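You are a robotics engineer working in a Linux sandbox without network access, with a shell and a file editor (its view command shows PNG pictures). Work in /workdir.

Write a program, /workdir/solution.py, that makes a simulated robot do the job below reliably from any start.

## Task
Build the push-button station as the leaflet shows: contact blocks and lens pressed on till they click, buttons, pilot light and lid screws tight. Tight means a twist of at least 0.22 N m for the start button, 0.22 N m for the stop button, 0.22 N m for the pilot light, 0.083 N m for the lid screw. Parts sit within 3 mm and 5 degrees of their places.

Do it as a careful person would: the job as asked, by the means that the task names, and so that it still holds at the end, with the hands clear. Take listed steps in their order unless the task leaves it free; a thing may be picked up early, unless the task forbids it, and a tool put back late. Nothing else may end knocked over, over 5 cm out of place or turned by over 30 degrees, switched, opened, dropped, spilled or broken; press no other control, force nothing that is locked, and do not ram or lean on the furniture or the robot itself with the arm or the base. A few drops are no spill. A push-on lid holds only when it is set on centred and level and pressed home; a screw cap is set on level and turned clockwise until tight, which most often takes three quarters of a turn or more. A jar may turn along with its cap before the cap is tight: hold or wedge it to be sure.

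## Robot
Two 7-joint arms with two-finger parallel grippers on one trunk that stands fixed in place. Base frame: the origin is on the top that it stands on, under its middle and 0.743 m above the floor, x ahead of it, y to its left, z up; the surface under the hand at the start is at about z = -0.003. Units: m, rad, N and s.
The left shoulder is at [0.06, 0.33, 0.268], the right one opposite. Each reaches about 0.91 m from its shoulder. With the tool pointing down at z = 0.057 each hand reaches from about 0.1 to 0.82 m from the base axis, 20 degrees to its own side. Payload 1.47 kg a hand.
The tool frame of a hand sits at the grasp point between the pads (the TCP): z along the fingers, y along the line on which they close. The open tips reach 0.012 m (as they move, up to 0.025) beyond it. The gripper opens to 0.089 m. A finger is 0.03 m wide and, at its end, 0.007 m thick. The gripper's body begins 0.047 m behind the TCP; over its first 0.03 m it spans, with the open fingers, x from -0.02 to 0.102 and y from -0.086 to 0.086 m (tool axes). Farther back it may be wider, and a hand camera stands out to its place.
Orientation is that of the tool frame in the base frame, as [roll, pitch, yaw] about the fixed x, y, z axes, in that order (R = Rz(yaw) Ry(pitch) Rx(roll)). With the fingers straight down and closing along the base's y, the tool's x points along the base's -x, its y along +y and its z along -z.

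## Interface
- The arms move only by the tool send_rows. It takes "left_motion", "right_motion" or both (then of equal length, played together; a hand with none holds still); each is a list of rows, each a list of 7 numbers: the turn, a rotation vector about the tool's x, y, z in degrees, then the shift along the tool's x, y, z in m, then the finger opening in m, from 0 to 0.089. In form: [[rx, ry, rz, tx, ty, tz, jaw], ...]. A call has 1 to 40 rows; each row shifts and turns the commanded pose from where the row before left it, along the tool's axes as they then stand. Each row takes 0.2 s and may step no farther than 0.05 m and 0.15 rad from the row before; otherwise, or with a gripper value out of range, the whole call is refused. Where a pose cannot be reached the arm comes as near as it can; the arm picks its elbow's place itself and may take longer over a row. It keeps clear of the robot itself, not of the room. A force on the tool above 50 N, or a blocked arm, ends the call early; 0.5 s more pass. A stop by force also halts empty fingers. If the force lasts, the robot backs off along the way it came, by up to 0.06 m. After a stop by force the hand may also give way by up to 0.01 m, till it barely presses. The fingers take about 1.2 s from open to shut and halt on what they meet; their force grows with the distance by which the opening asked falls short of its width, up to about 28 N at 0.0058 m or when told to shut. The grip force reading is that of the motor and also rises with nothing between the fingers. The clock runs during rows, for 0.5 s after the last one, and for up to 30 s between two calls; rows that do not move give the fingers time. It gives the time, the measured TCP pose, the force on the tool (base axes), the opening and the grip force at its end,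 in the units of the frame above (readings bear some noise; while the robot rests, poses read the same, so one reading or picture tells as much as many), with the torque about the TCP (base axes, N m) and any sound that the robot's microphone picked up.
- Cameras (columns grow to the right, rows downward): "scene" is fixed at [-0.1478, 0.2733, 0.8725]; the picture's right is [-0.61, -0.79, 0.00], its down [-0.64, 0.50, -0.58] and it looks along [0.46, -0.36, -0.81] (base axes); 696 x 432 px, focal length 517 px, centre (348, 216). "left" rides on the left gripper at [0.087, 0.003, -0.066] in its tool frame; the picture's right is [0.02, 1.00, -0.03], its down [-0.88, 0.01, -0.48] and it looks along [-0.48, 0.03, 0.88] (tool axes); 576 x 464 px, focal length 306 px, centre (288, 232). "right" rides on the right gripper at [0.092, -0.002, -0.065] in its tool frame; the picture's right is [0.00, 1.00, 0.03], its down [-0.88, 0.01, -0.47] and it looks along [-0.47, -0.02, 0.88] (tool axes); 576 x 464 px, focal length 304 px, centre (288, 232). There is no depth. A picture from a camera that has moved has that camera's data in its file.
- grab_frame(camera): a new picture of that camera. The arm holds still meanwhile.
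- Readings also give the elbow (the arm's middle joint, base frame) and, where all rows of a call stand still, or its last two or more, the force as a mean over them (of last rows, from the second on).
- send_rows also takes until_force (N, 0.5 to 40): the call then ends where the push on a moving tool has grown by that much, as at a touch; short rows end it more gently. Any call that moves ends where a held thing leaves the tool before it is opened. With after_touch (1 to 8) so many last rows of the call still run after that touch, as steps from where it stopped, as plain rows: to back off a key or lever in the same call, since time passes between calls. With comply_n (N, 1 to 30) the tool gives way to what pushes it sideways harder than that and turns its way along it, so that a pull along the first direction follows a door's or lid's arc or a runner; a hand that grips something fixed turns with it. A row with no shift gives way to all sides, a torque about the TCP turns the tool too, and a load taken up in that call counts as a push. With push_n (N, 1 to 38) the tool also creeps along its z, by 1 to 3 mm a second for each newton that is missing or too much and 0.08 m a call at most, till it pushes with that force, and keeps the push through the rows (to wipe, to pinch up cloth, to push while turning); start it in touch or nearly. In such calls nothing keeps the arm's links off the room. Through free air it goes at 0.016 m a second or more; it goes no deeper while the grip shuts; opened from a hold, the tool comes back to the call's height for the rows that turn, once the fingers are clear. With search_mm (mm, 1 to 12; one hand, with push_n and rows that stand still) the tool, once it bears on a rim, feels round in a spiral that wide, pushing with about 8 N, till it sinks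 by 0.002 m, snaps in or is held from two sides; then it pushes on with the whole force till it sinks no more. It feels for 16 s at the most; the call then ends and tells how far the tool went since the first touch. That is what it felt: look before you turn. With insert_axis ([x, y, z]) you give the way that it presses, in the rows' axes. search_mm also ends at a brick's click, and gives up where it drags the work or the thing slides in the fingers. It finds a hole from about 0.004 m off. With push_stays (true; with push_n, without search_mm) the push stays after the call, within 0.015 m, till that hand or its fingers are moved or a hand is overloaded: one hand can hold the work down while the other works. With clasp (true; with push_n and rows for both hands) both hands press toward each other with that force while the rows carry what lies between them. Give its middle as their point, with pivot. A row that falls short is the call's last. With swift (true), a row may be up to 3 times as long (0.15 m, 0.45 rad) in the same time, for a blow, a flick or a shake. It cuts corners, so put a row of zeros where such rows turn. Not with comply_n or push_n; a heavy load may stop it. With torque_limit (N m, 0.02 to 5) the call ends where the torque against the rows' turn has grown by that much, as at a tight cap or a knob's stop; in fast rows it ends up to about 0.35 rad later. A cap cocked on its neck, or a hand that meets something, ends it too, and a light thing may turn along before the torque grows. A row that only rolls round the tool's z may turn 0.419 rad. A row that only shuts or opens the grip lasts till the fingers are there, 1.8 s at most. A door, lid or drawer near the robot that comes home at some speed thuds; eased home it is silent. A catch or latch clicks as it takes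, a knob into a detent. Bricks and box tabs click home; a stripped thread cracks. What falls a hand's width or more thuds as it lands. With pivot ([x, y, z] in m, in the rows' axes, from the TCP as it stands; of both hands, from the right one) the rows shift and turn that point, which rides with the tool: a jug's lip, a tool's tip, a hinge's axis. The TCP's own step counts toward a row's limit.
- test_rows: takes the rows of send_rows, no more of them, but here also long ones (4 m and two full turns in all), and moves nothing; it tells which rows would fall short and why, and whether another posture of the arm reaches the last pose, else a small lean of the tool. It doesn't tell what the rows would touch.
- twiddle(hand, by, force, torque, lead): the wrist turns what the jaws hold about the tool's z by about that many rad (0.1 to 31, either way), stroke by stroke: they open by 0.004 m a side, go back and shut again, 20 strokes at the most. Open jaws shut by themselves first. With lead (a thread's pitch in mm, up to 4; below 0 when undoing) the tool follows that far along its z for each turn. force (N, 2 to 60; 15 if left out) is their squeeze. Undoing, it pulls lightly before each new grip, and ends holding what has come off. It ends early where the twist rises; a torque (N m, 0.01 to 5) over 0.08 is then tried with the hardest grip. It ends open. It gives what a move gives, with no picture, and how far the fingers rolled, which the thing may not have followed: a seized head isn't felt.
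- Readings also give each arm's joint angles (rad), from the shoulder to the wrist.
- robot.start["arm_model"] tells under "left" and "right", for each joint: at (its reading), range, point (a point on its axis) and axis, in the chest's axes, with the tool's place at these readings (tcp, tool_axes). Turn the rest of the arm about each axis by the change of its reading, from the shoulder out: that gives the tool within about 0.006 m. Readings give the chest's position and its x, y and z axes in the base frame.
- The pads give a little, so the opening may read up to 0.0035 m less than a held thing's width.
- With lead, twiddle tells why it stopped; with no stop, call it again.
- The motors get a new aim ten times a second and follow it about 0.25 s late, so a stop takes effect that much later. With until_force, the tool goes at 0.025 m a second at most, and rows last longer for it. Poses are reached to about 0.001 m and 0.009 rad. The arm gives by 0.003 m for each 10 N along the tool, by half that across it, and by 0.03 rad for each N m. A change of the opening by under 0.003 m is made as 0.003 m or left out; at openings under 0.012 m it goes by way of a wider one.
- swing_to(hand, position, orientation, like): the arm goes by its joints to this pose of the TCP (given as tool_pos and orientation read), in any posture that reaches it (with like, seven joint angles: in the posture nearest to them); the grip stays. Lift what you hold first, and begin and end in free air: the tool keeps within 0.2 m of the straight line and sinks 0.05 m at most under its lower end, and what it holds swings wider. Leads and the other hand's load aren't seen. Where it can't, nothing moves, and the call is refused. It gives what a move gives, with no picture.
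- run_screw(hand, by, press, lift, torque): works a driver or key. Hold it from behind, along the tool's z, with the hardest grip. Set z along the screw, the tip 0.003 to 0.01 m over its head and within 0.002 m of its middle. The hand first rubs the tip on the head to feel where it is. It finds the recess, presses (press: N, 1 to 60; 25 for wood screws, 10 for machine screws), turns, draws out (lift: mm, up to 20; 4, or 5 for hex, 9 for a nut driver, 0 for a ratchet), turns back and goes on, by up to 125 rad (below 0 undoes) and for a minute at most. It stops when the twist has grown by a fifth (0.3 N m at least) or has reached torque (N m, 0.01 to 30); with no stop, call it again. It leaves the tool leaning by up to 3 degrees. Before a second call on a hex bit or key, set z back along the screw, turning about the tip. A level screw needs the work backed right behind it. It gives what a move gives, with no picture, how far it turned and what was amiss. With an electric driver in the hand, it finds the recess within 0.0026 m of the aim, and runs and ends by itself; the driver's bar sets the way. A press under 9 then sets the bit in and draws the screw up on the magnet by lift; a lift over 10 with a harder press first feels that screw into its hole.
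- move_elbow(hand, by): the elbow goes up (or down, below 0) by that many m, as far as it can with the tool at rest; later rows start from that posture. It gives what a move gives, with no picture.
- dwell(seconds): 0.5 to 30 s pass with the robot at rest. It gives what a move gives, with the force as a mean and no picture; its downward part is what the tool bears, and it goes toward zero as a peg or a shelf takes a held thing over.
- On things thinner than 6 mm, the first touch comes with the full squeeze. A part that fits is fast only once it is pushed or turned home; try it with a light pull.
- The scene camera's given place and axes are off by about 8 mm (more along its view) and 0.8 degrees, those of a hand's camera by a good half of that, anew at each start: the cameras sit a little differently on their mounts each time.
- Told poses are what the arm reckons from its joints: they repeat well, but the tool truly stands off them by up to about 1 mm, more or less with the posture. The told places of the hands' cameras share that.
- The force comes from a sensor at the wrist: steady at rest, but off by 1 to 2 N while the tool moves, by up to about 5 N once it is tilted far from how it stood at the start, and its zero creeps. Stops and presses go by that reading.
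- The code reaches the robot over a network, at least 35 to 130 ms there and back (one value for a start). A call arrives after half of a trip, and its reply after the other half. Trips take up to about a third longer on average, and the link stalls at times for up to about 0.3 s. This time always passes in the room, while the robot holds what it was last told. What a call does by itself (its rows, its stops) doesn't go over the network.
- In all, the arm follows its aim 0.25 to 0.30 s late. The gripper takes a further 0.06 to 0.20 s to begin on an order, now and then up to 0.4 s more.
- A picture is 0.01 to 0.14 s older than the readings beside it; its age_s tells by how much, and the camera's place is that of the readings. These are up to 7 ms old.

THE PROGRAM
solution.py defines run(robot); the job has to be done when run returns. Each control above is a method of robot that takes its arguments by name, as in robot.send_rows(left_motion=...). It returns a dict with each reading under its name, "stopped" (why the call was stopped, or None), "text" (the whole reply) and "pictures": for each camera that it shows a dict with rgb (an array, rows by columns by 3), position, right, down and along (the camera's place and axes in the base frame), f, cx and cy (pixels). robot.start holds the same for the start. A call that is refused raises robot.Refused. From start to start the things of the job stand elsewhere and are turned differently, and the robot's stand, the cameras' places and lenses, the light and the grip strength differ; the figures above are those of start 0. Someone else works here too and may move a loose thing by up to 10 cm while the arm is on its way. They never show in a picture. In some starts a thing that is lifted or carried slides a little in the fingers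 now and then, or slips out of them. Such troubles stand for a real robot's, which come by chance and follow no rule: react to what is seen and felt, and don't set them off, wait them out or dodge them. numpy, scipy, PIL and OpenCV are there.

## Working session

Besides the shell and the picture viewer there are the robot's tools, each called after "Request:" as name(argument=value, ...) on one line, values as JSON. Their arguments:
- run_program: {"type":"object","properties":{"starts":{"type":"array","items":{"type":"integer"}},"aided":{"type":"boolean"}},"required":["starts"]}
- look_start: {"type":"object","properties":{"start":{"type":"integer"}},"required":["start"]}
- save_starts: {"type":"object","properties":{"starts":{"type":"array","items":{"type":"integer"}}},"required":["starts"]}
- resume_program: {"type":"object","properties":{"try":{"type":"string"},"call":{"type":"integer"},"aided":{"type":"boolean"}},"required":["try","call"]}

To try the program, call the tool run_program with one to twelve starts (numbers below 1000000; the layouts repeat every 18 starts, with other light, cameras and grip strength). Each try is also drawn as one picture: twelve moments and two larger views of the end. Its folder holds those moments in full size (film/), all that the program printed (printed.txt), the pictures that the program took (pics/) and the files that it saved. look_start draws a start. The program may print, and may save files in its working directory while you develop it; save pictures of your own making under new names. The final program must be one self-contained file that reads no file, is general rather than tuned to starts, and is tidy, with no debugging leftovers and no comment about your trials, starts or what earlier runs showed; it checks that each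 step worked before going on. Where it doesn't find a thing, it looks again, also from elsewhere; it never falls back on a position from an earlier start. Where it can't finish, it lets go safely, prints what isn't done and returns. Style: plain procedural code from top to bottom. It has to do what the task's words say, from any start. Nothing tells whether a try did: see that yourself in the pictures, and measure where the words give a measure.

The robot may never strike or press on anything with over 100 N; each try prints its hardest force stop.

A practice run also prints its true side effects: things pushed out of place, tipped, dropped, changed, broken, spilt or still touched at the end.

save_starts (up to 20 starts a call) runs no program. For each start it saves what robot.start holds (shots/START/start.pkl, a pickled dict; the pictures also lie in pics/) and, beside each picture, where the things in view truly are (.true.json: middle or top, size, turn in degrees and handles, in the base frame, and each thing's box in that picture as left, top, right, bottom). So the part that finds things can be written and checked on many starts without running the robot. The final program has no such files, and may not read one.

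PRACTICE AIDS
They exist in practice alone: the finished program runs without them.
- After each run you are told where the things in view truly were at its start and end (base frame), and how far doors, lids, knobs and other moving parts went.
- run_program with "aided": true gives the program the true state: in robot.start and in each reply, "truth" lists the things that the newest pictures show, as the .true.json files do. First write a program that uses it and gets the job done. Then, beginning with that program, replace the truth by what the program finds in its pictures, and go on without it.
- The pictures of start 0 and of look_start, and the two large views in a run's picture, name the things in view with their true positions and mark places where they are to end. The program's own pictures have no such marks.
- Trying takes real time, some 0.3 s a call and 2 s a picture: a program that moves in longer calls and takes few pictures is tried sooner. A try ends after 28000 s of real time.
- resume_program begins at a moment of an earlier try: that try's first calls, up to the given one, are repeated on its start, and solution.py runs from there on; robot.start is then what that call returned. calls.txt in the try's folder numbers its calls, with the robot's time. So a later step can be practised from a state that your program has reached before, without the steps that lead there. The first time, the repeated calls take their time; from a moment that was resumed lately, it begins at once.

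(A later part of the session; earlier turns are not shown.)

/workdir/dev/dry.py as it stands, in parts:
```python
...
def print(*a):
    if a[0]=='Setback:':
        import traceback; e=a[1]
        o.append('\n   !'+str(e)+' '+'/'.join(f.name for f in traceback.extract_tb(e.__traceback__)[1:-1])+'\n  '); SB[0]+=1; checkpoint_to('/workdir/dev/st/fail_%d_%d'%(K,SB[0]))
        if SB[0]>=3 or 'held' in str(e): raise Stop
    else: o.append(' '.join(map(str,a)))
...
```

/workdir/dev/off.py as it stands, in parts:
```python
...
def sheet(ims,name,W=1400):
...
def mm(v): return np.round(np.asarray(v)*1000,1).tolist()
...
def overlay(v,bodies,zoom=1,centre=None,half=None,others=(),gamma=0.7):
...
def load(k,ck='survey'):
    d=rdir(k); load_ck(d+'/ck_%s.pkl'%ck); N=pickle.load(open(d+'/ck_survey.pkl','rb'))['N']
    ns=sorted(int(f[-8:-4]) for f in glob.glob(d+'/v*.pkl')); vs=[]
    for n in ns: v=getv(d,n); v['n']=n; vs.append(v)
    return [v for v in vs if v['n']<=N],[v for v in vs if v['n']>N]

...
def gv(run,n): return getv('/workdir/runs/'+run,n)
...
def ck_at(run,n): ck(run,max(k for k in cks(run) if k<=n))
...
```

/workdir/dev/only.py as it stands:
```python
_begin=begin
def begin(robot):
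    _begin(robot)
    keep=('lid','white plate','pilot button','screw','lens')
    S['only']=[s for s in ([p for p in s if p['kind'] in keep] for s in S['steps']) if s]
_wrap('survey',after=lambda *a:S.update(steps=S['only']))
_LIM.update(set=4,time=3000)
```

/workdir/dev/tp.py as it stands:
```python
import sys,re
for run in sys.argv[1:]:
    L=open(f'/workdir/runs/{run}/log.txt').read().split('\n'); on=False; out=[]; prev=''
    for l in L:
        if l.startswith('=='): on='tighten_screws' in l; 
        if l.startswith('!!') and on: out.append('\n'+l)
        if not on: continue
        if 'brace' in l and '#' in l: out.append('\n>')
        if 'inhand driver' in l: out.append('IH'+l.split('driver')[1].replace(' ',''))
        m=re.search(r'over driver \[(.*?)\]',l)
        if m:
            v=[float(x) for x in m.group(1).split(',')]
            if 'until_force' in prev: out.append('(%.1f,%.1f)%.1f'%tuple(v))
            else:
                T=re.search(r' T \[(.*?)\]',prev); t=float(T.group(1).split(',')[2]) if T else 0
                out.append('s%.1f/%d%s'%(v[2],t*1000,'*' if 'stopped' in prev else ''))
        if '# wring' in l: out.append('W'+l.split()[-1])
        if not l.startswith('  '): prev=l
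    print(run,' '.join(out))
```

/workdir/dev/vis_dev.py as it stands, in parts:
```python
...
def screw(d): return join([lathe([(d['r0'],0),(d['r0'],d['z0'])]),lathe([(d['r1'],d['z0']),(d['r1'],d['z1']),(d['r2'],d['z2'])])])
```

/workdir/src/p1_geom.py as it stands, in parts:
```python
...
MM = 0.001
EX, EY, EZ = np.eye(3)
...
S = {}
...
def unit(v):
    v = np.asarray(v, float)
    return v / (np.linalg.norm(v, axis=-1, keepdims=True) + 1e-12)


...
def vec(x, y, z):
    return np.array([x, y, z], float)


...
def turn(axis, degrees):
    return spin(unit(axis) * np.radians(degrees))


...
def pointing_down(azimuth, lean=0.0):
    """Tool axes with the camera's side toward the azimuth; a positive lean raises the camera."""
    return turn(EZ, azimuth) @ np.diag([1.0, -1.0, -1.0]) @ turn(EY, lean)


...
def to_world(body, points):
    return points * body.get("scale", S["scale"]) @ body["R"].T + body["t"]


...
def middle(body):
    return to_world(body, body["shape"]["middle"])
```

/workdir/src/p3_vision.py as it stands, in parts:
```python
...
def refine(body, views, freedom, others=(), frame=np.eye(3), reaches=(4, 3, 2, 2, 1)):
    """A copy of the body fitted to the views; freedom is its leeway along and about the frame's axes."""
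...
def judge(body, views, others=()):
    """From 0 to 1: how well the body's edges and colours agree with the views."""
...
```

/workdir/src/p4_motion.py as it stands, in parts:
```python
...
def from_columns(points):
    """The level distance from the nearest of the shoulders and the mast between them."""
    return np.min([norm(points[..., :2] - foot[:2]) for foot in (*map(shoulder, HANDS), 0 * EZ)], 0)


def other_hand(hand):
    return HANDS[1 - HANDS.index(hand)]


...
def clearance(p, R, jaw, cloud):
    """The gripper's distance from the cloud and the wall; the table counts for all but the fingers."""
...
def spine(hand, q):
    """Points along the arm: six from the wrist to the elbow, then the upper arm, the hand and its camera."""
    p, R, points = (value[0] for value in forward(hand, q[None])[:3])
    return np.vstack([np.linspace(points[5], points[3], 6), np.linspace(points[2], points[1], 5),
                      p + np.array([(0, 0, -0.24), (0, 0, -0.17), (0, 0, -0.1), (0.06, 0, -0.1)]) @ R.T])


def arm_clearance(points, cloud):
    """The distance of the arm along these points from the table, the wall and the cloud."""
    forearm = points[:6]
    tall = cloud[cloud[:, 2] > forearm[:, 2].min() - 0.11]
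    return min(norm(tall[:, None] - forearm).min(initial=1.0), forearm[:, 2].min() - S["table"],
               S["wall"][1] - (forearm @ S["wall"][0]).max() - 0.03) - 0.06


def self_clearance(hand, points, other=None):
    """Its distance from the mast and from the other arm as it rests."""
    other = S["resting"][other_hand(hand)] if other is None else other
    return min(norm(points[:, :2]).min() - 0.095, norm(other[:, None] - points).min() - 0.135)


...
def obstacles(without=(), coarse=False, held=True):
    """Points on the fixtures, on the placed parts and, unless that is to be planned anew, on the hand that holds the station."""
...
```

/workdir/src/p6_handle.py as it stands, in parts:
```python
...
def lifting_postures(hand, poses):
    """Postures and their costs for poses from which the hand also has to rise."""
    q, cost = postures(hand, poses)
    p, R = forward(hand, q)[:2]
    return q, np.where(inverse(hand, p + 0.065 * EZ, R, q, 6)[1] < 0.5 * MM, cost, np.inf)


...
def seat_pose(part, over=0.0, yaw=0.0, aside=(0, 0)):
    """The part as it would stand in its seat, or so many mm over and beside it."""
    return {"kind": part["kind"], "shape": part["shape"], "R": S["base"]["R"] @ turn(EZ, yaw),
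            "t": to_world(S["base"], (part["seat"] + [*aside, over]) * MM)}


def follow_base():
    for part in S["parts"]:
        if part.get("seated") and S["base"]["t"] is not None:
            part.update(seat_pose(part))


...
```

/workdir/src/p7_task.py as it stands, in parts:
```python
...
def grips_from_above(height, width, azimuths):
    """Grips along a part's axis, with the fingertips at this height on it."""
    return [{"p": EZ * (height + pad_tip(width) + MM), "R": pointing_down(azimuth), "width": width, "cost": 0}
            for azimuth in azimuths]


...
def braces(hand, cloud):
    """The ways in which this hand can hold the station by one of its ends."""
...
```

```bash
cd /workdir && cat src/p6_handle.py
```

```text
# ---------------------------------------------------------------- choosing grips
# A grip holds the tool's pose in the part's frame. A floor is a plane in that frame, as an upward
# way and a height, that the fingertips must stay above.

def floor_under(body):
    """The floor that a body rests on."""
    return body["R"][2], (body["shape"]["cloud"] @ body["R"][2]).min() * S["scale"] + 0.9 * MM


def grips(kind, floors):
    """The grips that cover most of a face of the part and keep the fingertips above the floors."""
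    found, scale, ups = [], S["scale"], np.array([up for up, _ in floors])
    turning, offsets = (ups @ ups[0]).min() < 0.7, {"block": (0, -4, 4), "grommet": (-4, -2, 2, 4)}.get(family(kind), (0,))
    for axis, width, half, foot, top in grip_faces(kind, ups[0]):
        if np.abs(ups @ axis).max() > 0.45:
            continue
        centre = vec(*S["shapes"][kind]["middle"][:2], (foot + top) / 2 * MM) * scale
        face = lattice([np.cross(axis, EZ), EZ], [half, (top - foot) / 2], 0.7) * MM * scale
        width, down = width * MM * scale, -unit(ups[-1] - axis * (axis @ ups[-1]))
        for lean in range(-80, 81, 8) if turning else (0, -12, 12, -24, 24, -40, 40):
            ahead = turn(axis, lean) @ down
            if (ups @ ahead).max() > -0.12:
                continue
            side, slides = np.cross(axis, ahead), np.arange(-14, 14.1) * MM
            depths = np.full(len(slides), (face @ ahead).max() + 5 * MM)
            for up, height in floors:
                spare = (centre + np.outer(slides, side)) @ up - height - 15.7 * MM * abs(side @ up)
                depths = np.minimum(depths, (spare - (width / 2 + 7 * MM) * abs(axis @ up)) / -(ahead @ up))
            cover = np.minimum(14.6 * MM - np.abs(face @ side - slides[:, None]), depths[:, None] - MM - face @ ahead)
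            cover = np.clip(cover / (2 * MM), 0, 1).mean(1)
            best = np.argmax(cover * (1 - 8 * np.abs(slides)))
            for k in {int(np.clip(best + offset, 0, len(slides) - 1)) for offset in offsets}:
                if cover[k] > (0.08 if turning and family(kind) != "plate" else 0.005):
                    p = centre + side * slides[k] + ahead * (depths[k] - pad_tip(width) - MM)
                    cost = 0.6 * (1 - cover[k]) + 0.03 * abs(k - best) + (0 if turning else 0.04 * abs(lean))
                    found += [{"p": p, "R": np.c_[sign * side, sign * axis, ahead], "width": width, "cost": cost}
                              for sign in (1, -1)]
    return found


def fitting_grips(kind, floors):
    """The grips with which a part can go into its seat: from straight above, but for what is picked up lying."""
    return [grip for grip in grips(kind, floors) if kind in ("screw", "driver")
            or grip["R"][2, 2] < -0.999 and (family(kind) != "plate" or abs(grip["R"][1, 1]) > 0.9)]


def pinch(points, middle_x, tip):
    """What pads at this place would hold of the points, all in tool axes: its middle, its width and a cost."""
    depth = np.minimum(14.6 * MM - np.abs(points[:, 0] - middle_x), tip - MM - points[:, 2])
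    held = depth > 0.5 * MM
    if held.sum() < 2:
        return 0, 0, np.inf
    low, high = points[held, 1].min(), points[held, 1].max()
    sides = [held & (np.abs(points[:, 1] - end) < MM) for end in (low, high)]
    (one, two), bite = (points[side, ::2].mean(0) for side in sides), min(depth[side].max() for side in sides)
    skew = norm(one - two) / (high - low + MM)
    taper = np.ptp(points[depth > -2.5 * MM, 1]) - (high - low)
    cost = 3 * skew + 400 * taper + 50 * norm(one + two) + 3 * MM / bite
    firm = skew < 0.4 and taper < 2.4 * MM and high - low < 0.07 and bite > 1.5 * MM
    return (low + high) / 2, high - low, cost if firm else np.inf


def rough_grips(part):
    """Grips from all sides and at all leans that will do for carrying the part, as it lies, into the open."""
    centre, found = middle(part), []
    points = to_world(part, part["shape"]["cloud"]) - centre
    square = heading(min(part["R"].T, key=lambda axis: abs(axis[2])))
    for azimuth in range(0, 180, 15):
        for lean in (0, -12, 12, -22, 22, -31, 31, -42, 42, -55, 55):
            R = pointing_down(square + azimuth, lean)
            for height in max(S["table"] - centre[2], points[:, 2].min() - MM) + np.array([0.8, 6, 11]) * MM:
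                slides = np.arange(-33, 34, 3) * MM
                tips = (height - slides * R[2, 0] + 15.7 * MM * abs(R[2, 0])) / R[2, 2]
                across, width, cost = np.array([pinch(points @ R, *place) for place in zip(slides, tips)]).T
                usable = np.flatnonzero(cost < 4)
                for k in {cost.argmin(), usable[0], usable[-1]} if len(usable) else ():
                    p = centre + R @ vec(slides[k], across[k], tips[k] - pad_tip(width[k]) - MM)
                    found += [{"p": (p - part["t"]) @ part["R"], "R": part["R"].T @ R * [sign, sign, 1], "width": width[k],
                               "cost": cost[k] + 0.02 * abs(lean), "rough": True} for sign in (1, -1)]
    return found


def grip_pose(body, grip):
    return body["t"] + body["R"] @ grip["p"], body["R"] @ grip["R"]


def lifting_postures(hand, poses):
    """Postures and their costs for poses from which the hand also has to rise."""
    q, cost = postures(hand, poses)
    p, R = forward(hand, q)[:2]
    return q, np.where(inverse(hand, p + 0.065 * EZ, R, q, 6)[1] < 0.5 * MM, cost, np.inf)


def grip_costs(hand, choices, bodies, cloud):
    """Per grip and body: what reach and lack of room cost; infinite where it cannot be done."""
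    poses = [grip_pose(body, grip) + (grip["width"] + 4 * MM,) for grip in choices for body in bodies]
    cost = np.array([0 if norm(p - 0.25 * R[:, 2] - shoulder(hand)) < 0.74 and over_table(p, R, jaw) > 6 * MM else np.inf
                     for p, R, jaw in poses], float)
    live = np.flatnonzero(cost == 0)
    for k, q, effort in zip(live, *lifting_postures(hand, [poses[k] for k in live])) if len(live) else ():
        (p, R, jaw), room = poses[k], 0
        if np.isfinite(effort):
            near = cloud[np.abs(cloud[:, :2] - (p - 0.1 * R[:, 2])[:2]).max(1) < 0.22]
            points = spine(hand, q)
            apart = self_clearance(hand, points)
            room = min(clearance(p, R, jaw, near), clearance(p + 0.04 * EZ, R, jaw, near), arm_clearance(points, cloud[::4]), apart)
            effort += 70 * max(0.06 - apart, 0)
        cost[k] = effort + 1.5 * (1 - min(room / 0.015, 1)) ** 2 + 0.002 / room if room > 0.4 * MM else np.inf
        cost[k] += sum(1 + 1.5 * (np.sum(R * R0) > 2.9) for side, p0, R0 in S["avoid"] if side == hand and norm(p - p0) < 0.02)
    return cost.reshape(len(choices), len(bodies)) + [body.get("cost", 0) for body in bodies]


def carries(bodies, goals, choices, cloud):
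    """For each body the cheapest carry to one of the goals: its cost, hand, grip and goal."""
    plans = [(np.inf, None, None, None)] * len(bodies)
    few, many = (bodies, goals) if len(bodies) <= len(goals) else (goals, bodies)
    for hand in HANDS if choices and few else ():
        first = grip_costs(hand, choices, few, cloud) + [[grip["cost"] + 0.4 * (hand != S["working"])] for grip in choices]
        kept = np.argsort(first.min(1))[:min(np.isfinite(first).any(1).sum(), max(200 // len(many), 8))]
        for k, second in zip(kept, grip_costs(hand, [choices[k] for k in kept], many, cloud)):
            take, put = (first[k], second) if few is bodies else (second, first[k])
            plans = [min(plan, (cost + put.min(), hand, choices[k], goals[put.argmin()]), key=lambda plan: plan[0])
                     for plan, cost in zip(plans, take)]
    return plans


def free_room(part):
    """Per cell, the distance from all that stands on the table but the part."""
    return cv2.distanceTransform(np.uint8(~S["taken"] & (footprints(placed([part])) == 0)), cv2.DIST_L2, 5) * CELL


def stagings(part, way, hands):
    """Poses on clear places, well within reach of these hands, in which the part could be set down."""
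    room, points = free_room(part), cell_points(S["table"])
    score = 10 * np.minimum(room, 0.1) - 0.5 * norm(points - middle(part)) - 0.5 * norm(points - S["base"]["t"])
    for hand in hands:
        score -= 8 * np.maximum(np.abs(norm(points[..., :2] - shoulder(hand)[:2]) - 0.42) - 0.12, 0)
    score[(room < 0.012 + norm(np.ptp(part["shape"]["cloud"], axis=0)) / 2)
          | (points @ S["wall"][0] > S["wall"][1] - 0.18) | (points[..., 0] < 0.15)] = -np.inf
    bodies = []
    while len(bodies) < 24 + 12 * min(part.get("setbacks", 0), 2) and np.isfinite(score.max()):
        spot = points.reshape(-1, 3)[score.argmax()]
        score[norm(points - spot) < 0.08] = -np.inf
        bodies += [resting(part["kind"], turn(EZ, yaw) @ way, spot) for yaw in range(0, 360, 30)]
    return bodies


def route(part):
    """The ways of resting that the part has to go through, from the last one back to its own."""
    kind = part["kind"]
    way = max(resting_ways(kind), key=lambda way: way[2] @ part["R"][2])
    if way[2, 2] > 0.9 or kind in ("screw", "driver"):
        return [way]
    halfway = turn(EX, 80) if family(kind) == "plate" else min(resting_ways(kind), key=lambda way: abs(way[2, 2]))
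    return [np.eye(3), way] if way[2, 2] > -0.5 else [np.eye(3), halfway, way]


def next_carry(part, goals, floor):
    """The next carry of the part: to a goal if a grip allows it, else to a place with better grips."""
    kind, cloud, ways, allowed = part["kind"], obstacles([part]), route(part), fitting_grips
    hands = {nearest_hand(goals[0]["t"]), nearest_hand(part["t"])}
    if norm((goals[0]["t"] - shoulder(nearest_hand(part["t"])))[:2]) < 0.58 and not part.get("setbacks"):
        hands = {nearest_hand(part["t"])}
    for way in ways:
        if way is ways[-1]:
            direct = carries([part], goals, allowed(kind, [floor_under(part), floor]), cloud)[0]
            if direct[0] < min((goal.get("cost", 0) for goal in goals), default=0) + 4.5:
                return direct
        bodies = stagings(part, way, hands)
        below = floor_under(resting(kind, way, EZ))
        costs = [plan[0] + 2 for plan in carries(bodies, goals, allowed(kind, [below, floor]), cloud)]
        goals = [{**body, "cost": cost} for body, cost in zip(bodies, costs) if cost < min(min(costs) + 2, 99)]
        floor, allowed = below, grips
    return min(direct, carries([part], goals, grips(kind, [floor_under(part), floor]), cloud)[0], key=lambda plan: plan[0])


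# ---------------------------------------------------------------- taking and setting down

def in_sight_of(part):
    """The other parts that may hide some of this one."""
    return [other for other in S["parts"] if other is not part and other["t"] is not None
            and not (other["kind"] == "lid" and S["base"]["kind"] == "box")
            and norm(middle(other) - middle(part)) < (0.2 if is_large(other["kind"]) or is_large(part["kind"]) else 0.07)]


def seat_pose(part, over=0.0, yaw=0.0, aside=(0, 0)):
    """The part as it would stand in its seat, or so many mm over and beside it."""
    return {"kind": part["kind"], "shape": part["shape"], "R": S["base"]["R"] @ turn(EZ, yaw),
            "t": to_world(S["base"], (part["seat"] + [*aside, over]) * MM)}


def follow_base():
    for part in S["parts"]:
        if part.get("seated") and S["base"]["t"] is not None:
            part.update(seat_pose(part))


def refit(part, views):
    """Fits a part on the table afresh; it has to lie about where it did."""
    fit = settled(part, views, in_sight_of(part))
    other = search("screw", resting_ways("screw")[0], middle(part), views) if part["kind"] == "screw" else fit
    if other["mark"] > max(fit["mark"] + 0.04, 0.3) and angle_between(other["R"][:, 2], fit["R"][:, 2]) > 15:
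        part.update(other)
        raise RuntimeError("the screw lies otherwise than it seemed to")
    if not convincing(fit):
        forget(part)
        raise RuntimeError(f"the {part['kind']} is not where it was")
    part.update(fit, R=spin(EZ * rotvec(fit["R"] @ part["R"].T)[2]) @ part["R"])
    follow_base()


def fit_in_hand(hand, part, view):
    """Fits the held part afresh. Its distance from the camera is left alone unless it has slid down."""
    p, R = tool(hand)
    ray = unit(np.cross(np.cross(R[:, 1], middle(part) - view["c"]), R[:, 1]))
    frame = np.c_[np.cross(R[:, 1], ray), R[:, 1], ray]
    freedom = (3 * MM, 1.5 * MM, 3 * MM, 0.02, 0.1, 0.005) if part is S["driver"] else (MM, 0.3 * MM, 0.02 * MM, 0.005, 0.02, 0.005)
    slides = [{**part, "t": part["t"] - drop * MM * EZ} for drop in np.arange(-2, 12, 0.25)]
    slid = max(slides, key=lambda body: judge(body, [view]))
    fit, other = (refine(body, [view], freedom, (), frame, (6, 4, 3, 2, 2, 1)[skip:])
                  for body, skip in ((part, 0 if part is S["driver"] else 2), (slid, 3)))
    if norm(slid["t"] - part["t"]) > 1.4 * MM and judge(other, [view]) > judge(fit, [view]) - 0.01:
        fit = other
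    hold(hand, part, (fit["t"] - p) @ R, R.T @ fit["R"])


def tool_for(part, goal):
    """The tool pose that brings the held part to the goal."""
    offset, axes = part["in hand"]
    R = goal["R"] @ axes.T
    return goal["t"] - R @ offset, R


def descend(hand, p, R, before=3 * MM, beyond=3 * MM, force=4.0):
    """Goes down to the pose and a little beyond, the last bit slowly; tells whether it touched."""
    reply = move(hand, p + EZ * before, R, step=0.01, until_force=force + 3)
    if not reply["stopped"]:
        reply = move(hand, p - EZ * beyond, R, step=MM, until_force=force)
    return bool(reply["stopped"])


def rise(hand, height):
    return move(hand, aim(hand)[0] + EZ * height, step=0.02)


def grasp(hand, part, grip):
    """Shuts the fingers on the part and notes how it sits between them."""
    if abs(set_jaw(hand, 0) + MM - grip["width"]) > (0.6 * grip["width"] if "rough" in grip else 3 * MM):
        forget(part)
        raise RuntimeError(f"the fingers missed the {part['kind']}")
    p, R = tool(hand)
    offset = (part["t"] - p) @ R
    offset[1] = -(grip["p"] @ grip["R"])[1]
    part.update({"from": {"t": part["t"], "R": part["R"]}, "width": reading(hand, "width")})
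    hold(hand, part, offset, grip["R"].T)


def pick(hand, part, grip):
    p, R = grip_pose(part, grip)
    width, room = grip["width"], clearance(p, R, grip["width"], obstacles([part]))
    jaw = width + 2 * np.clip(room - 1.5 * MM, 2 * MM, 6 * MM)
    S["avoid"].append((hand, p, R))
    travel(hand, p + 0.065 * EZ, R)
    set_jaw(hand, jaw)
    refit(part, [snap(hand)])
    p, R = grip_pose(part, grip)
    move(hand, p + 0.045 * EZ, R)
    growth, thin = (pad_tip(jaw) - pad_tip(width)) * R[2, 2], family(part["kind"]) in ("plate", "screw")
    if descend(hand, p, R, growth + 3 * MM, thin * (growth + 3.5 * MM)):
        move(hand, vec(*p[:2], tool(hand)[0][2] + growth + 0.7 * MM), R)
        part["t"] = part["t"] + EZ * thin * np.clip(tool(hand)[0][2] - p[2], -2 * MM, 1.5 * MM)
    elif thin:
        move(hand, p, R)
    need(norm(tool(hand)[0] - p) < 3.5 * MM, f"the fingers did not get to the {part['kind']}")
    grasp(hand, part, grip)
    need(not rise(hand, 0.05)["stopped"], f"the {part['kind']} did not come free")
    S["avoid"].pop()


def loosen(hand, gap=4 * MM):
    set_jaw(hand, reading(hand, "width") + 2 * gap + 1.5 * MM)


def let_go(hand, part, gap=4 * MM):
    del part["held"]
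    loosen(hand, gap)


def set_down(hand, part, goal):
    p, R = tool_for(part, goal)
    S["avoid"].append((hand, p, R))
    travel(hand, p + 0.04 * EZ, R)
    fit_in_hand(hand, part, snap(hand))
    descend(hand, *tool_for(part, goal), beyond=4 * MM)
    need(norm(middle(part) - middle({**part, **goal})) < 8 * MM, f"something is in the way of the {part['kind']}")
    let_go(hand, part)
    part.update(t=vec(*part["t"][:2], goal["t"][2]), R=goal["R"])
    follow_base()
    rise(hand, 0.06)
    S["avoid"].pop()
    refit(part, [snap(hand)])


def put_back(hand, part):
    """Sets the held part down where it was taken from or, failing that, on a clear place."""
    (offset, axes), former = part["in hand"], {**part, **part["from"], "cost": -1}
    goals = [former] + stagings(part, route(former)[-1], [hand])
    grip = {"p": -offset @ axes, "R": axes.T, "width": part["width"]}
    set_down(hand, part, goals[grip_costs(hand, [grip], goals, obstacles([part])).argmin()])


def take(part, plan):
    """Picks the part up as planned; gives the hand and the goal."""
    cost, hand, grip, goal = plan
    need(np.isfinite(cost), f"there is no grip for the {part['kind']}")
    level = S["table"]
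    work_with(hand)
    pick(hand, part, grip)
    return hand, {**goal, "t": goal["t"] + EZ * (S["table"] - level)}


def carry_out(part, plan):
    hand, goal = take(part, plan)
    set_down(hand, part, goal)


def clearing(part):
    """The cheapest carry of the part into the open, after a close look at what stands round it."""
    hand = nearest_hand(part["t"])
    for view in close_ups(hand, middle(part), 0.2, (14, 28, 0, -10), 4):
        carve(view)
    map_fixtures()
    return carries([part], stagings(part, route(part)[-1], [hand]), rough_grips(part), obstacles([part]))[0]


def uncover(part, cramped):
    """Sets aside a part that lies on this one or, if it is cramped, close beside it."""
    for other in sorted(placed([part, S["base"], S["driver"]]), key=lambda other: norm(middle(other) - middle(part))):
        shared = np.sum(cv2.dilate(footprints([part]), disc(12 * cramped)) & footprints([other]))
        if shared > 6 and not other.get("seated") and (cramped or middle(other)[2] > middle(part)[2] + MM):
            return carry_out(other, clearing(other))


def fetch(part, goals, floor):
    """Gets the part into a hand with a grip that suits one of the goals; gives the hand and that goal's turn."""
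    uncover(part, False)
    for k in range(6):
        plan = next_carry(part, goals, (EZ, floor * MM * S["scale"]))
        if plan[0] > 11 and k < 2:
            easier = clearing(part)
            plan = easier if easier[0] + 5 < plan[0] else plan
        if not np.isfinite(plan[0]):
            uncover(part, True)
        hand, goal = take(part, plan)
        if "yaw" in goal:
            return hand, goal["yaw"]
        set_down(hand, part, goal)
    raise RuntimeError(f"no grip of the {part['kind']} suits its seat")
```

```bash
cd /workdir && grep -n -E '^==|inspect|lens|UNCONV' runs/043_start13/log.txt | cut -c1-170; cat dev/off.py
```

```text
44:== calibrate  cpu 7
83:== calibrate  cpu 40
109:   # inspect lens [487.3, -193.4, -0.6] 0.12 [487.4, -189.6, 4.0] [-1.0, 0.0, -0.0] cpu 0.8
124:   # inspect lens [490.9, -223.8, -0.6] 0.09 [482.5, -194.2, 4.1] [-1.0, 0.0, -0.0] cpu 1.0
144:  lens None
147:== place_station  cpu 96
169:== install lid cpu 98
208:== install white plate cpu 99
238:== install pilot button cpu 100
282:== tighten_button pilot button cpu 102
341:== install screw cpu 103
393:== install screw cpu 105
424:== tighten_screws  cpu 111
523:== tighten_screws  cpu 114
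876:== install lens cpu 122
911:   # inspect lens [487.3, -193.6, -0.6] 0.09 [483.8, -194.9, 4.0] [-1.0, 0.0, 0.0] cpu 1.0
922:   # inspect lens [490.7, -218.1, -0.6] 0.09 [487.3, -189.9, 4.0] [-1.0, 0.0, -0.0] cpu 0.9
968:   # inspect lens [486.8, -194.1, -0.6] 0.09 [485.5, -194.8, -0.6] [0.0, 0.0, 1.0] cpu 0.9
981:   # inspect lens [417.9, -322.6, 4.0] 0.09 [423.9, -329.0, 4.0] [-1.0, -0.0, 0.0] cpu 1.2
990:!! Setback: the lens was not found
992:== install lens cpu 140
1024:   # inspect lens [486.7, -189.6, 4.0] 0.11 [482.7, -194.2, 4.0] [-1.0, 0.0, -0.0] cpu 1.1
1036:   # inspect lens [490.3, -219.5, -0.6] 0.09 [487.3, -191.5, 4.1] [-1.0, 0.0, 0.0] cpu 1.0
1083:   # inspect lens [487.1, -194.1, -0.6] 0.1 [482.3, -194.6, 4.0] [-1.0, -0.0, -0.0] cpu 1.0
1096:   # inspect lens [418.1, -322.9, 4.0] 0.08 [429.8, -332.2, 4.1] [-1.0, -0.0, 0.0] cpu 1.2
1105:!! Setback: the lens was not found
import pickle,glob,os,sys,time
for f in ('p1_geom','p2_parts','p3_vision','p4_motion','p5_survey','p6_handle','p7_task'):
    exec(compile(open('/workdir/src/%s.py'%f).read(),f,'exec'))
class Rb: pass
def load_run(d,start=None):
    r=Rb(); r.start=pickle.load(open(start or d+'/start.pkl','rb')); begin(r)
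    vs=[]
    for f in sorted(glob.glob(d+'/v*.pkl')):
        v=make_view(*pickle.load(open(f,'rb'))); v['name']=f[-8:-4]
        t=f[:-9]+'t'+f[-8:]
        if os.path.exists(t): v['truth']=pickle.load(open(t,'rb'))
        vs.append(v)
    return vs
RUNS={0:'/workdir/runs/007_start0',**{k:'/workdir/runs/009_start%d'%k for k in (1,2,3,4,5,6,7,11,12,13,14,17)}}
def sheet(ims,name,W=1400):
    rows=[[]]
    for im in ims:
        im=im[:,:W]
        if im.ndim==2: im=np.dstack([im]*3)
        if sum(i.shape[1] for i in rows[-1])+im.shape[1]>W: rows.append([])
        rows[-1].append(im)
    out=[]
    for r in rows:
        H=max(i.shape[0] for i in r); r=np.hstack([cv2.copyMakeBorder(i,0,H-i.shape[0],0,0,0) for i in r]); out.append(cv2.copyMakeBorder(r,0,0,0,W-r.shape[1],0))
    cv2.imwrite('/workdir/v/'+name+'.png',np.vstack(out)[:,:,::-1])
def load_ck(path):
    d=pickle.load(open(path,'rb')); d.pop('N'); S.update(d); S['shapes']=kit_shapes()
    for p in S['parts']: p['shape']=S['shapes'][p['kind']]
def mm(v): return np.round(np.asarray(v)*1000,1).tolist()
def getv(d,n): return make_view(*pickle.load(open('%s/v%04d.pkl'%(d,n),'rb')))
def overlay(v,bodies,zoom=1,centre=None,half=None,others=(),gamma=0.7):
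    im=(255*(v['rgb']/255.)**gamma).astype(np.uint8)
    x0=y0=0
    if centre is not None:
        c=project(v,np.array(centre)); x0,y0=int(np.clip(c[0]-half,0,576-2*half)),int(np.clip(c[1]-half,0,464-2*half)); im=im[y0:y0+2*half,x0:x0+2*half]
    im=cv2.resize(im,None,fx=zoom,fy=zoom,interpolation=cv2.INTER_CUBIC)
    for b in bodies:
        _,px,_=edge_samples(b,v,[o for o in others if o is not b])
        for u in (px-[x0,y0]+0.5)*zoom-0.5:
            u=np.round(u).astype(int)
            if 0<=u[0]<im.shape[1] and 0<=u[1]<im.shape[0]: im[u[1],u[0]]=(0,255,255)
    return im
def rdir(k): return '/workdir/runs/%s_start%d'%('034' if 1<=k<=9 else '035',k)
NAMES={'button box base':'base','button box lid':'lid','cable grommet':'black grommet','blanking grommet':'white grommet','pilot light':'pilot button','amber lens':'lens','lid screw':'screw','red screwdriver':'driver'}
def truths(k):
    out={}
    for f in sorted(glob.glob(rdir(k)+'/t*.pkl')):
        for t in pickle.load(open(f,'rb')):
            t['kind']=NAMES.get(t['name'],t['name'].replace('contact ','').replace('legend ','')); out[(t['name'],round(t['centre'][0],2),round(t['centre'][1],2))]=t
    return list(out.values())
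def load(k,ck='survey'):
    d=rdir(k); load_ck(d+'/ck_%s.pkl'%ck); N=pickle.load(open(d+'/ck_survey.pkl','rb'))['N']
    ns=sorted(int(f[-8:-4]) for f in glob.glob(d+'/v*.pkl')); vs=[]
    for n in ns: v=getv(d,n); v['n']=n; vs.append(v)
    return [v for v in vs if v['n']<=N],[v for v in vs if v['n']>N]

def load_new(k):
    """old survey checkpoint -> new structure"""
    S.clear(); r=Rb(); r.Refused=KeyError; r.start=pickle.load(open(rdir(k)+'/start.pkl','rb')); begin(r); P=S['parts']; sh=S['shapes']
    vs,cl=load(k); old=S['parts']; S['parts']=P; S['shapes']=sh
    for p in P:
        for o in old:
            if o['kind']==p['kind'] and not o.get('used') and o['t'] is not None: o['used']=1; p.update(t=o['t'],R=o['R'],mark=o['mark']); break
    return vs,cl
_s=open('/workdir/dev/hooks_log.py').read(); _N=[0]
exec(_s[_s.index('class _P'):_s.index('def mm(')])
def log(*a): pass
def ck(run,n): restore(None,'/workdir/runs/%s/ck_%s.gz'%(run,n))
def gv(run,n): return getv('/workdir/runs/'+run,n)
def plan_pic(vs=None,z=1):
    """top view: orthophoto, fixture heights, parts"""
    im=np.zeros(MAP_SIZE[::-1]+(3,),np.float32); w=np.full(MAP_SIZE[::-1],1e-9)
    for v in vs or []:
        k=(on_map(v,beside_fingers(v),S['table'])>0)*(norm((cell_points()-v['c'])[...,:2])+0.03)**-8
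        im+=np.dstack([on_map(v,v['rgb'][...,c],S['table']) for c in range(3)])*k[...,None]; w+=k
    im=np.uint8(255*(im/w[...,None]/255)**.7); F=S['fixtures']; F=F[np.argsort(F[:,2])]
    im[cell_of(F)]=cv2.applyColorMap(np.uint8(np.clip((F[:,2]-S['table'])/0.1,0,1)*255)[:,None],cv2.COLORMAP_JET)[:,0,::-1]
    f=footprints(placed()); im[f>cv2.erode(f,disc(1))]=255
    return cv2.resize(np.ascontiguousarray(im[110:690,60:440].transpose(1,0,2)[::-1,::-1]),None,fx=z,fy=z)
def snaps(run): return sorted(int(f[-8:-4]) for f in glob.glob('/workdir/runs/%s/v*.pkl'%run))
def cks(run): return sorted(int(f.split('ck_')[1][:-3]) for f in glob.glob('/workdir/runs/%s/ck_*.gz'%run))
def ck_at(run,n): ck(run,max(k for k in cks(run) if k<=n))
def track(run,name,a=0,b=99999):
    last=None
    for n in snaps(run):
        f='/workdir/runs/%s/t%04d.pkl'%(run,n)
        if a<=n<=b and os.path.exists(f):
            c=[(mm(t['centre']),t['yaw'],t['tilt']) for t in pickle.load(open(f,'rb')) if name in t['name']]
            if c and c!=last: print(n,name,*c); last=c
def part_of(kind,i=0): return [p for p in S['parts'] if p['kind']==kind][i]
def true_body(run,n,kind,near=None):
    T=pickle.load(open('/workdir/runs/%s/t%04d.pkl'%(run,n),'rb'))
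    T=[t for t in T if NAMES.get(t['name'],t['name'].replace('contact ','').replace('legend ',''))==kind]
    t=min(T,key=lambda t:0 if near is None else norm(t['centre']-near))
    b={'kind':kind,'shape':S['shapes'][kind],'R':turn(EZ,t['yaw']),'t':np.zeros(3)}; b['t']=t['centre']-middle(b); return b
def layout(k):
    restore(None,'/workdir/dev/st/ck_%d.gz'%k); S['resting']={side: spine(side, postures(side, [park_pose(side)])[0][0]) for side in HANDS}
    T=truths(k)
    for p in S['parts']:
        if (k,p['kind']) in ((1,'white grommet'),(8,'black grommet'),(0,'pilot button')):
            t=[t for t in T if t['kind']==p['kind']][0]; p.update(resting(p['kind'],turn(EZ,t['yaw']),np.array(t['centre'])))
    map_fixtures()
```

```bash
cd /workdir && grep -n -B1 'inhand driver' runs/043_start0/log.txt | cut -c1-100; sed -n '/^def refine/,/^def rough_mount/p' src/p3_vision.py; grep -n 'driver' src/p2_parts.py; cat dev/sub.py
```

```text
438-319 snap right 669
439:   # inhand driver [0.1, -0.1, -0.1] [0.3, -0.3, 0.2] 0.79
--
627-456 snap right 1421
628:   # inhand driver [-0.7, 0.0, -2.3] [-0.2, -0.3, -0.1] 0.42
--
789-575 snap right 2161
790:   # inhand driver [-0.6, 0.3, -1.9] [-0.4, 0.5, -0.3] 0.47
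def refine(body, views, freedom, others=(), frame=np.eye(3), reaches=(4, 3, 2, 2, 1)):
    """A copy of the body fitted to the views; freedom is its leeway along and about the frame's axes."""
    body, stiffness, total = dict(body), np.diag(2 / np.square(freedom)), np.zeros(6)
    for reach in reaches:
        hessian, gradient, centre = stiffness.copy(), -stiffness @ total, middle(body)
        for view in views:
            points, offset, weight, rate = edge_terms(body, view, reach, others)
            jacobian = np.c_[rate @ frame, np.cross(points - centre, rate) @ frame]
            hessian += jacobian.T @ (jacobian * weight[:, None])
            gradient += jacobian.T @ (weight * offset)
        step = np.linalg.solve(hessian, gradient)
        total += step
        change = spin(frame @ step[3:])
        body["t"], body["R"] = centre + frame @ step[:3] + change @ (body["t"] - centre), change @ body["R"]
    return body


def judge(body, views, others=()):
    """From 0 to 1: how well the body's edges and colours agree with the views."""
    marks = [0.0]
    for view in views:
        weight = edge_terms(body, view, 3, others)[2]
        colour = colour_scores(view, skin_samples(body, view, others), np.zeros((1, 3)))[0]
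        marks.append(weight.sum() / (len(weight) + 3) * colour)
    return sum(marks) / max(len(views), 1)


def surround(body, views, colour):
    """The share of a thin band round the body's outline that shows this colour."""
    shares = []
    for view in views:
        mask = np.zeros(view["rgb"].shape[:2], np.uint8)
        pixels = np.clip(project(view, to_world(body, body["shape"]["cloud"])), -999, 1999)
        cv2.fillConvexPoly(mask, cv2.convexHull(np.int32(pixels + 0.5)), 1)
        band = paint(view)[cv2.dilate(mask, disc(7)) > cv2.dilate(mask, disc(4))]
        shares.append(np.sum(band & bit(colour) > 0) / (np.sum(band > 0) + 1))
    return np.mean(shares)


def best_shift(body, views, shifts, blur, others=()):
    """The shift after which the body agrees best with the views, and how well."""
    score = np.zeros(len(shifts))
    for view in views:
        points, _, normal = edge_samples(body, view, others, most=120)
        colour = colour_scores(view, skin_samples(body, view, others, 80), shifts)
        score += (edge_scores(view, points, normal, shifts, blur) + 0.3) * colour
    return shifts[score.argmax()], score.max()


def rough_mount(hand, views):
50:def driver_shape():
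58:    shapes = {"base": base_shape(), "lid": lid_shape(), "driver": driver_shape(),
79:              "screw": (9.3, 1.5, 14, 16.6), "driver": (30.5, 4, 146, 190)}
87:    return family(kind) in ("button", "lens", "screw", "driver")
95:            "lens": [np.eye(3), flat, over], "driver": [flat]}
def sub(f,a,b):
    import glob
    f=glob.glob('/workdir/src/%s*'%f)[0] if len(f)==2 else f
    s=open(f).read(); assert s.count(a)==1,(f,a,s.count(a)); open(f,'w').write(s.replace(a,b))
def redef(name,new):
    """replace a top-level function in whichever source file has it"""
    import glob,re
    for f in glob.glob('/workdir/src/p*.py'):
        s=open(f).read(); m=re.search(r'^def %s\(.*?(?=^(?:def |# ---|[A-Z_]+ = )|\Z)'%name,s,re.S|re.M)
        if m:
            tail='\n\n' if m.end()<len(s) else ''
            open(f,'w').write(s[:m.start()]+(new.strip('\n')+'\n'+tail if new.strip() else '')+s[m.end():]); return
    raise KeyError(name)
```

```bash
cd /workdir && export OMP_NUM_THREADS=1 OPENBLAS_NUM_THREADS=1 && cat > dev/t60.py <<'E'
exec(open('dev/off.py').read())
ims=[]
for run,ns in (('043_start0',(319,456,575)),):
    ck_at(run,300); d=S['driver']
    for n in ns:
        raw=pickle.load(open(f'runs/{run}/v{n:04d}.pkl','rb')); v=gv(run,n); p,R=raw[2]
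        g=grips_from_above(0.141*S['scale'],30.3*MM*S['scale'],[0])[0]
        Rb_=R@g['R'].T; b={**d,'R':Rb_,'t':p-Rb_@g['p']}
        ray = unit(np.cross(np.cross(R[:, 1], middle(b) - v["c"]), R[:, 1])); frame = np.c_[np.cross(R[:, 1], ray), R[:, 1], ray]
        fr=(3 * MM, 1.5 * MM, 3 * MM, 0.02, 0.1, 0.005); fits=[]
        for up in range(-4,16,2):
            f=refine({**b,'t':b['t']+up*MM*EZ},[v],fr,(),frame,(6,4,3,2,2,1)); fits.append(f)
            print(n,up,mm((f['t']-b['t'])@R),round(judge(f,[v]),2))
        f=max(fits,key=lambda f:judge(f,[v]))
        ims.append(overlay(v,[f]))
sheet(ims,'a',1728)
E
python dev/t60.py
```

```text
319 -4 [2.1, -0.7, 1.7] 0.74
319 -2 [-0.6, -0.7, 0.6] 0.71
319 0 [-0.1, -0.7, -0.5] 0.79
319 2 [-0.1, -0.7, -0.6] 0.79
319 4 [-0.2, -0.7, -0.6] 0.79
319 6 [0.7, -0.7, -2.7] 0.58
319 8 [-1.8, -0.7, -6.9] 0.38
319 10 [-1.4, -0.7, -8.6] 0.36
319 12 [-1.1, -0.7, -9.8] 0.33
319 14 [-0.0, -0.6, -13.3] 0.26
456 -4 [-0.3, -0.3, 3.8] 0.24
456 -2 [0.7, -0.4, 1.7] 0.28
456 0 [1.4, -0.4, 0.0] 0.31
456 2 [2.5, -0.4, -2.1] 0.44
456 4 [3.6, -0.2, -4.9] 0.67
456 6 [-3.0, -0.1, -5.6] 0.72
456 8 [-3.2, -0.0, -6.2] 0.72
456 10 [-2.9, -0.0, -7.0] 0.71
456 12 [-1.0, -0.3, -11.5] 0.5
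456 14 [-0.4, -0.3, -13.2] 0.48
575 -4 [2.8, 0.5, 5.3] 0.19
575 -2 [-1.0, 0.8, 2.5] 0.21
575 0 [-3.0, 0.8, 0.1] 0.27
575 2 [-1.8, 0.9, -2.6] 0.33
575 4 [-1.1, 0.9, -4.3] 0.39
575 6 [0.6, 1.0, -7.8] 0.66
575 8 [0.9, 1.0, -8.4] 0.66
575 10 [1.1, 1.0, -8.9] 0.66
575 12 [1.3, 1.0, -9.4] 0.66
575 14 [-2.0, 1.0, -10.8] 0.66
```

View /workdir/v/a.png

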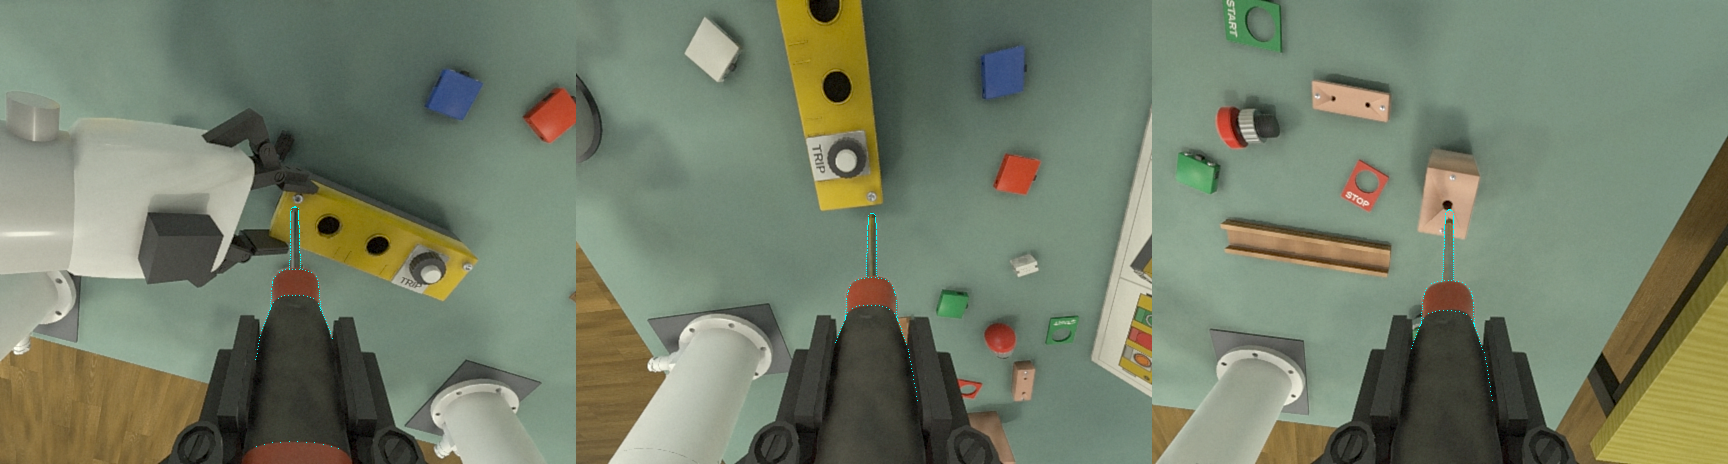

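```bash
cd /workdir && export OMP_NUM_THREADS=1 OPENBLAS_NUM_THREADS=1
cat > dev/t61.py <<'E'
exec(open('dev/off.py').read())
ck_at('043_start0',300)
S['parts']=[p for p in S['parts'] if p is S['base'] or p.get('seated')]
F=S['fixtures']; S['fixtures']=F[from_columns(F)<0.07]; S['brace']=None; S['wall']=(EX,0.9)
def probe(hand,screw):
    driver=S['driver']; driver["seat"] = screw["seat"] + 19.6 * EZ
    standing = seat_pose(driver); jobs=[(hand, (to_world(standing, 0.165 * EZ), pointing_down(a))) for a in range(0,360,20)]
    cloud, plans = obstacles([S["base"]], held=False), []
    around = np.vstack([cloud, to_world(standing, standing["shape"]["cloud"])])
    options = braces(other_hand(hand), around)
    for number, (hand, (p, R)) in enumerate(jobs):
        poses = [(p, R @ turn(EZ, angle)) for angle in (0, 45, 90)]
        qs, costs = lifting_postures(hand, poses)
        if np.isfinite(costs).all() and np.ptp(qs, axis=0).max() < 2 and min(clearance(p, R, 0.045, cloud) for p, R in poses) > 5 * MM:
            spines = [spine(hand, q) for q in qs]
            for o in options:
                sc=min(self_clearance(hand, points, o["spine"]) for points in spines)
                room = min(min(clearance(p, R, 0.045, o["cloud"]), arm_clearance(points, o["cloud"]),sc) for points, (p, R) in zip(spines, poses))
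                plans.append((room,sc))
    return max(plans,default=(-.099,0))
screws=[p for p in S['parts'] if p['kind']=='screw']
for yaw in eval(sys.argv[1]):
    print('yaw',yaw,' y=',list(range(-200,201,50)))
    for x in range(160,461,50):
        row=[]
        for y in range(-200,201,50):
            S['base'].update(t=vec(x*MM,y*MM,S['table']),R=turn(EZ,yaw)); follow_base()
            r=min(probe('right',s) for s in screws); row.append('%4d/%-4d'%(r[0]*1000,r[1]*1000))
        print(x,*row,flush=True)
E
python dev/t61.py "(-130,-110,-90,-70,-50)" > v/o1.txt 2>&1 & python dev/t61.py "(50,70,90,110,130)" > v/o2.txt 2>&1; wait; cat v/o1.txt v/o2.txt
```

```text
yaw -130  y= [-200, -150, -100, -50, 0, 50, 100, 150, 200]
160  -99/0     -99/0      36/117    36/79     36/46    -99/0     -99/0      12/12      6/6   
210  -99/0      36/130    36/119    36/109    36/90     36/75     36/59     36/49     29/29  
260   36/145    36/132    36/120    36/111    36/100    36/86     36/68     36/52     36/57  
310   36/149    36/137    36/125    36/113    36/103    36/87     36/72     36/60     36/50  
360   36/155    36/144    36/131    36/118    36/107    36/92     36/90     36/69    -99/0   
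410   36/162    36/153    36/139    36/126    36/114    36/99     36/83    -99/0     -99/0   
460   36/170    36/163    36/151    36/137    36/125    36/113   -99/0     -99/0     -99/0   
yaw -110  y= [-200, -150, -100, -50, 0, 50, 100, 150, 200]
160  -99/0     -99/0      36/48     36/47     36/74     36/45     33/33     36/36     22/22  
210   36/136    36/103    36/50     36/117    36/105    36/91     36/82     36/72     36/51  
260   36/141    36/133    36/142    36/138    36/128    36/116    36/103    36/84     36/56  
310   36/145    36/138    36/128    36/120    36/111    36/102    36/92     36/76    -99/0   
360   36/150    36/143    36/134    36/126    36/116    36/107    36/97     36/84    -99/0   
410   36/156    36/149    36/142    36/131    36/121    36/113    36/104   -99/0     -99/0   
460   36/163    36/155    36/149    36/141    36/130    36/121   -99/0     -99/0     -99/0   
yaw -90  y= [-200, -150, -100, -50, 0, 50, 100, 150, 200]
160  -99/0      36/41     36/41     36/38    -85/-85   -72/-72   -54/-54   -59/-59   -99/0   
210   36/125    36/104    36/61     36/45    -23/-23   -25/-25   -42/-42    11/11     36/46  
260   36/130    36/109    36/141    36/46     36/111    36/101    36/46     36/82     36/71  
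310   36/137    36/119    36/152    36/48     36/48     36/121    36/112    36/100   -99/0   
360   36/144    36/136    36/116    36/83     36/153    36/141    36/124    36/105   -99/0   
410   36/150    36/144    36/138    36/132    36/124    36/119    36/112   -99/0     -99/0   
460   36/155    36/150    36/144    36/140    36/133    36/127    36/118   -99/0     -99/0   
yaw -70  y= [-200, -150, -100, -50, 0, 50, 100, 150, 200]
160  -99/0    -100/-100 -107/-107 -109/-109 -103/-103  -96/-96   -70/-70   -99/0     -99/0   
210   36/37     23/28     36/48      9/9     -93/-93   -83/-83   -64/-64   -79/-79  -101/-101
260   19/21     36/73     36/38     36/39    -66/-66   -76/-76   -45/-45   -62/-62    23/23  
310   36/39     36/126    36/40     36/41     36/43    -37/-37   -40/-40   -31/-31    36/40  
360   36/141    36/132    36/115    36/92     36/45     36/46     36/47     36/107   -99/0   
410   36/145    36/138    36/125    36/108    36/150    36/48     36/48     36/125   -99/0   
460   36/150    36/143    36/137    36/124    36/108    36/82     36/50    -99/0     -99/0   
yaw -50  y= [-200, -150, -100, -50, 0, 50, 100, 150, 200]
160  -99/0     -99/0    -101/-101 -100/-100  -89/-89   -97/-97   -91/-91   -99/0     -99/0   
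210  -99/0     -99/0     -99/0     -67/-67   -80/-80   -98/-98   -94/-94  -100/-100  -99/0   
260  -99/0     -89/-89    36/38     36/38   -103/-103 -104/-104  -93/-93   -66/-66   -67/-67 
310   36/131    36/116    35/37     35/37      2/2     -94/-94   -88/-88   -65/-65   -58/-58 
360   36/137    36/128    35/37     36/69     36/81      7/7     -59/-59   -35/-35   -11/-11 
410   36/142    35/37      3/3      36/70     35/39     36/41     36/43     36/46    -99/0   
460   36/38     36/40     36/40     36/130    36/116    36/86     36/44     36/46    -99/0   
yaw 50  y= [-200, -150, -100, -50, 0, 50, 100, 150, 200]
160  -99/0     -99/0      36/84     36/43    -99/0     -99/0     -99/0     -99/0     -14/-14 
210  -99/0      36/117    36/106    36/79     36/54     36/44     32/32     21/21     -4/-4  
260   36/129    36/117    36/105    36/96     36/82     36/64     36/43     27/27     31/31  
310   36/133    36/120    36/108    36/95     36/81     36/66     36/46     36/39    -99/0   
360   36/139    36/125    36/112    36/99     36/83     36/67     36/73     36/49    -99/0   
410   36/147    36/132    36/119    36/106    36/89     36/81     36/67    -99/0     -99/0   
460   36/159    36/144    36/129    36/116    36/100    36/88    -99/0     -99/0     -99/0   
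yaw 70  y= [-200, -150, -100, -50, 0, 50, 100, 150, 200]
160  -99/0     -99/0      36/36     35/35     36/40    -99/0     -99/0       7/7     -99/0   
210  -99/0      36/91     36/43     36/93     36/81     36/69     36/54     36/47     16/16  
260   36/134    36/123    36/137    36/123    36/108    36/97     36/85     36/56     27/27  
310   36/137    36/127    36/116    36/109    36/100    36/90     36/73     36/52    -99/0   
360   36/140    36/132    36/121    36/112    36/103    36/92     36/78     36/61    -99/0   
410   36/145    36/138    36/127    36/116    36/106    36/97     36/83    -99/0     -99/0   
460   36/151    36/144    36/134    36/123    36/113    36/104    36/90    -99/0     -99/0   
yaw 90  y= [-200, -150, -100, -50, 0, 50, 100, 150, 200]
160  -99/0     -99/0      36/38     35/35   -104/-104  -98/-98   -89/-89   -99/0     -99/0   
210   36/117    36/93     36/39     36/40    -59/-59   -87/-87   -75/-75    -3/-3     12/12  
260   36/122    36/100    36/123    36/41     36/94     36/80     33/36     36/63     36/50  
310   36/131    36/110    36/148    36/42     36/42     36/107    36/94     36/86     36/76  
360   36/140    36/128    36/106    36/62     36/139    36/126    36/115    36/94    -99/0   
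410   36/143    36/138    36/131    36/122    36/114    36/109    36/104    36/93    -99/0   
460   36/148    36/142    36/137    36/129    36/121    36/115    36/105   -99/0     -99/0   
yaw 110  y= [-200, -150, -100, -50, 0, 50, 100, 150, 200]
160  -99/0     -99/0     -99/-99  -100/-100  -94/-94   -95/-95   -93/-93   -99/0     -99/0   
210   36/38     23/28     36/57      4/4    -105/-105  -98/-98   -90/-90   -90/-90   -99/0   
260    4/4      36/82     35/37     35/37    -99/-99   -98/-98   -96/-96   -56/-56     9/9   
310   35/37     36/120    35/37     36/38     36/39    -63/-63   -83/-83   -62/-62    33/66  
360   36/137    36/125    36/107    36/74     36/40     36/40     36/41     36/97     36/88  
410   36/141    36/133    36/117    36/98     36/150    36/41     36/42     36/115   -99/0   
460   36/146    36/139    36/130    36/115    36/99     36/65     36/43     36/132   -99/0   
yaw 130  y= [-200, -150, -100, -50, 0, 50, 100, 150, 200]
160  -99/0     -99/0     -99/0     -99/0     -99/0     -53/-53   -58/-58   -99/0     -99/0   
210  -99/0     -99/0     -86/-86   -48/-48   -49/-49   -79/-79   -68/-68   -69/-69   -99/0   
260  -99/0     -53/-53    36/42     36/41    -75/-75   -92/-92   -95/-95   -92/-92   -95/-95 
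310   36/137    36/123    36/40     36/39      5/5    -100/-100 -104/-104  -98/-98   -85/-85 
360   36/141    36/134    36/38     36/59     36/82      2/2     -92/-92   -67/-67   -84/-84 
410   36/146    36/39     16/16     36/81     34/37     35/37     36/39     36/40     36/41  
460   36/42     36/46     34/37     36/124    36/109    36/81     36/39     36/40    -99/0   
```

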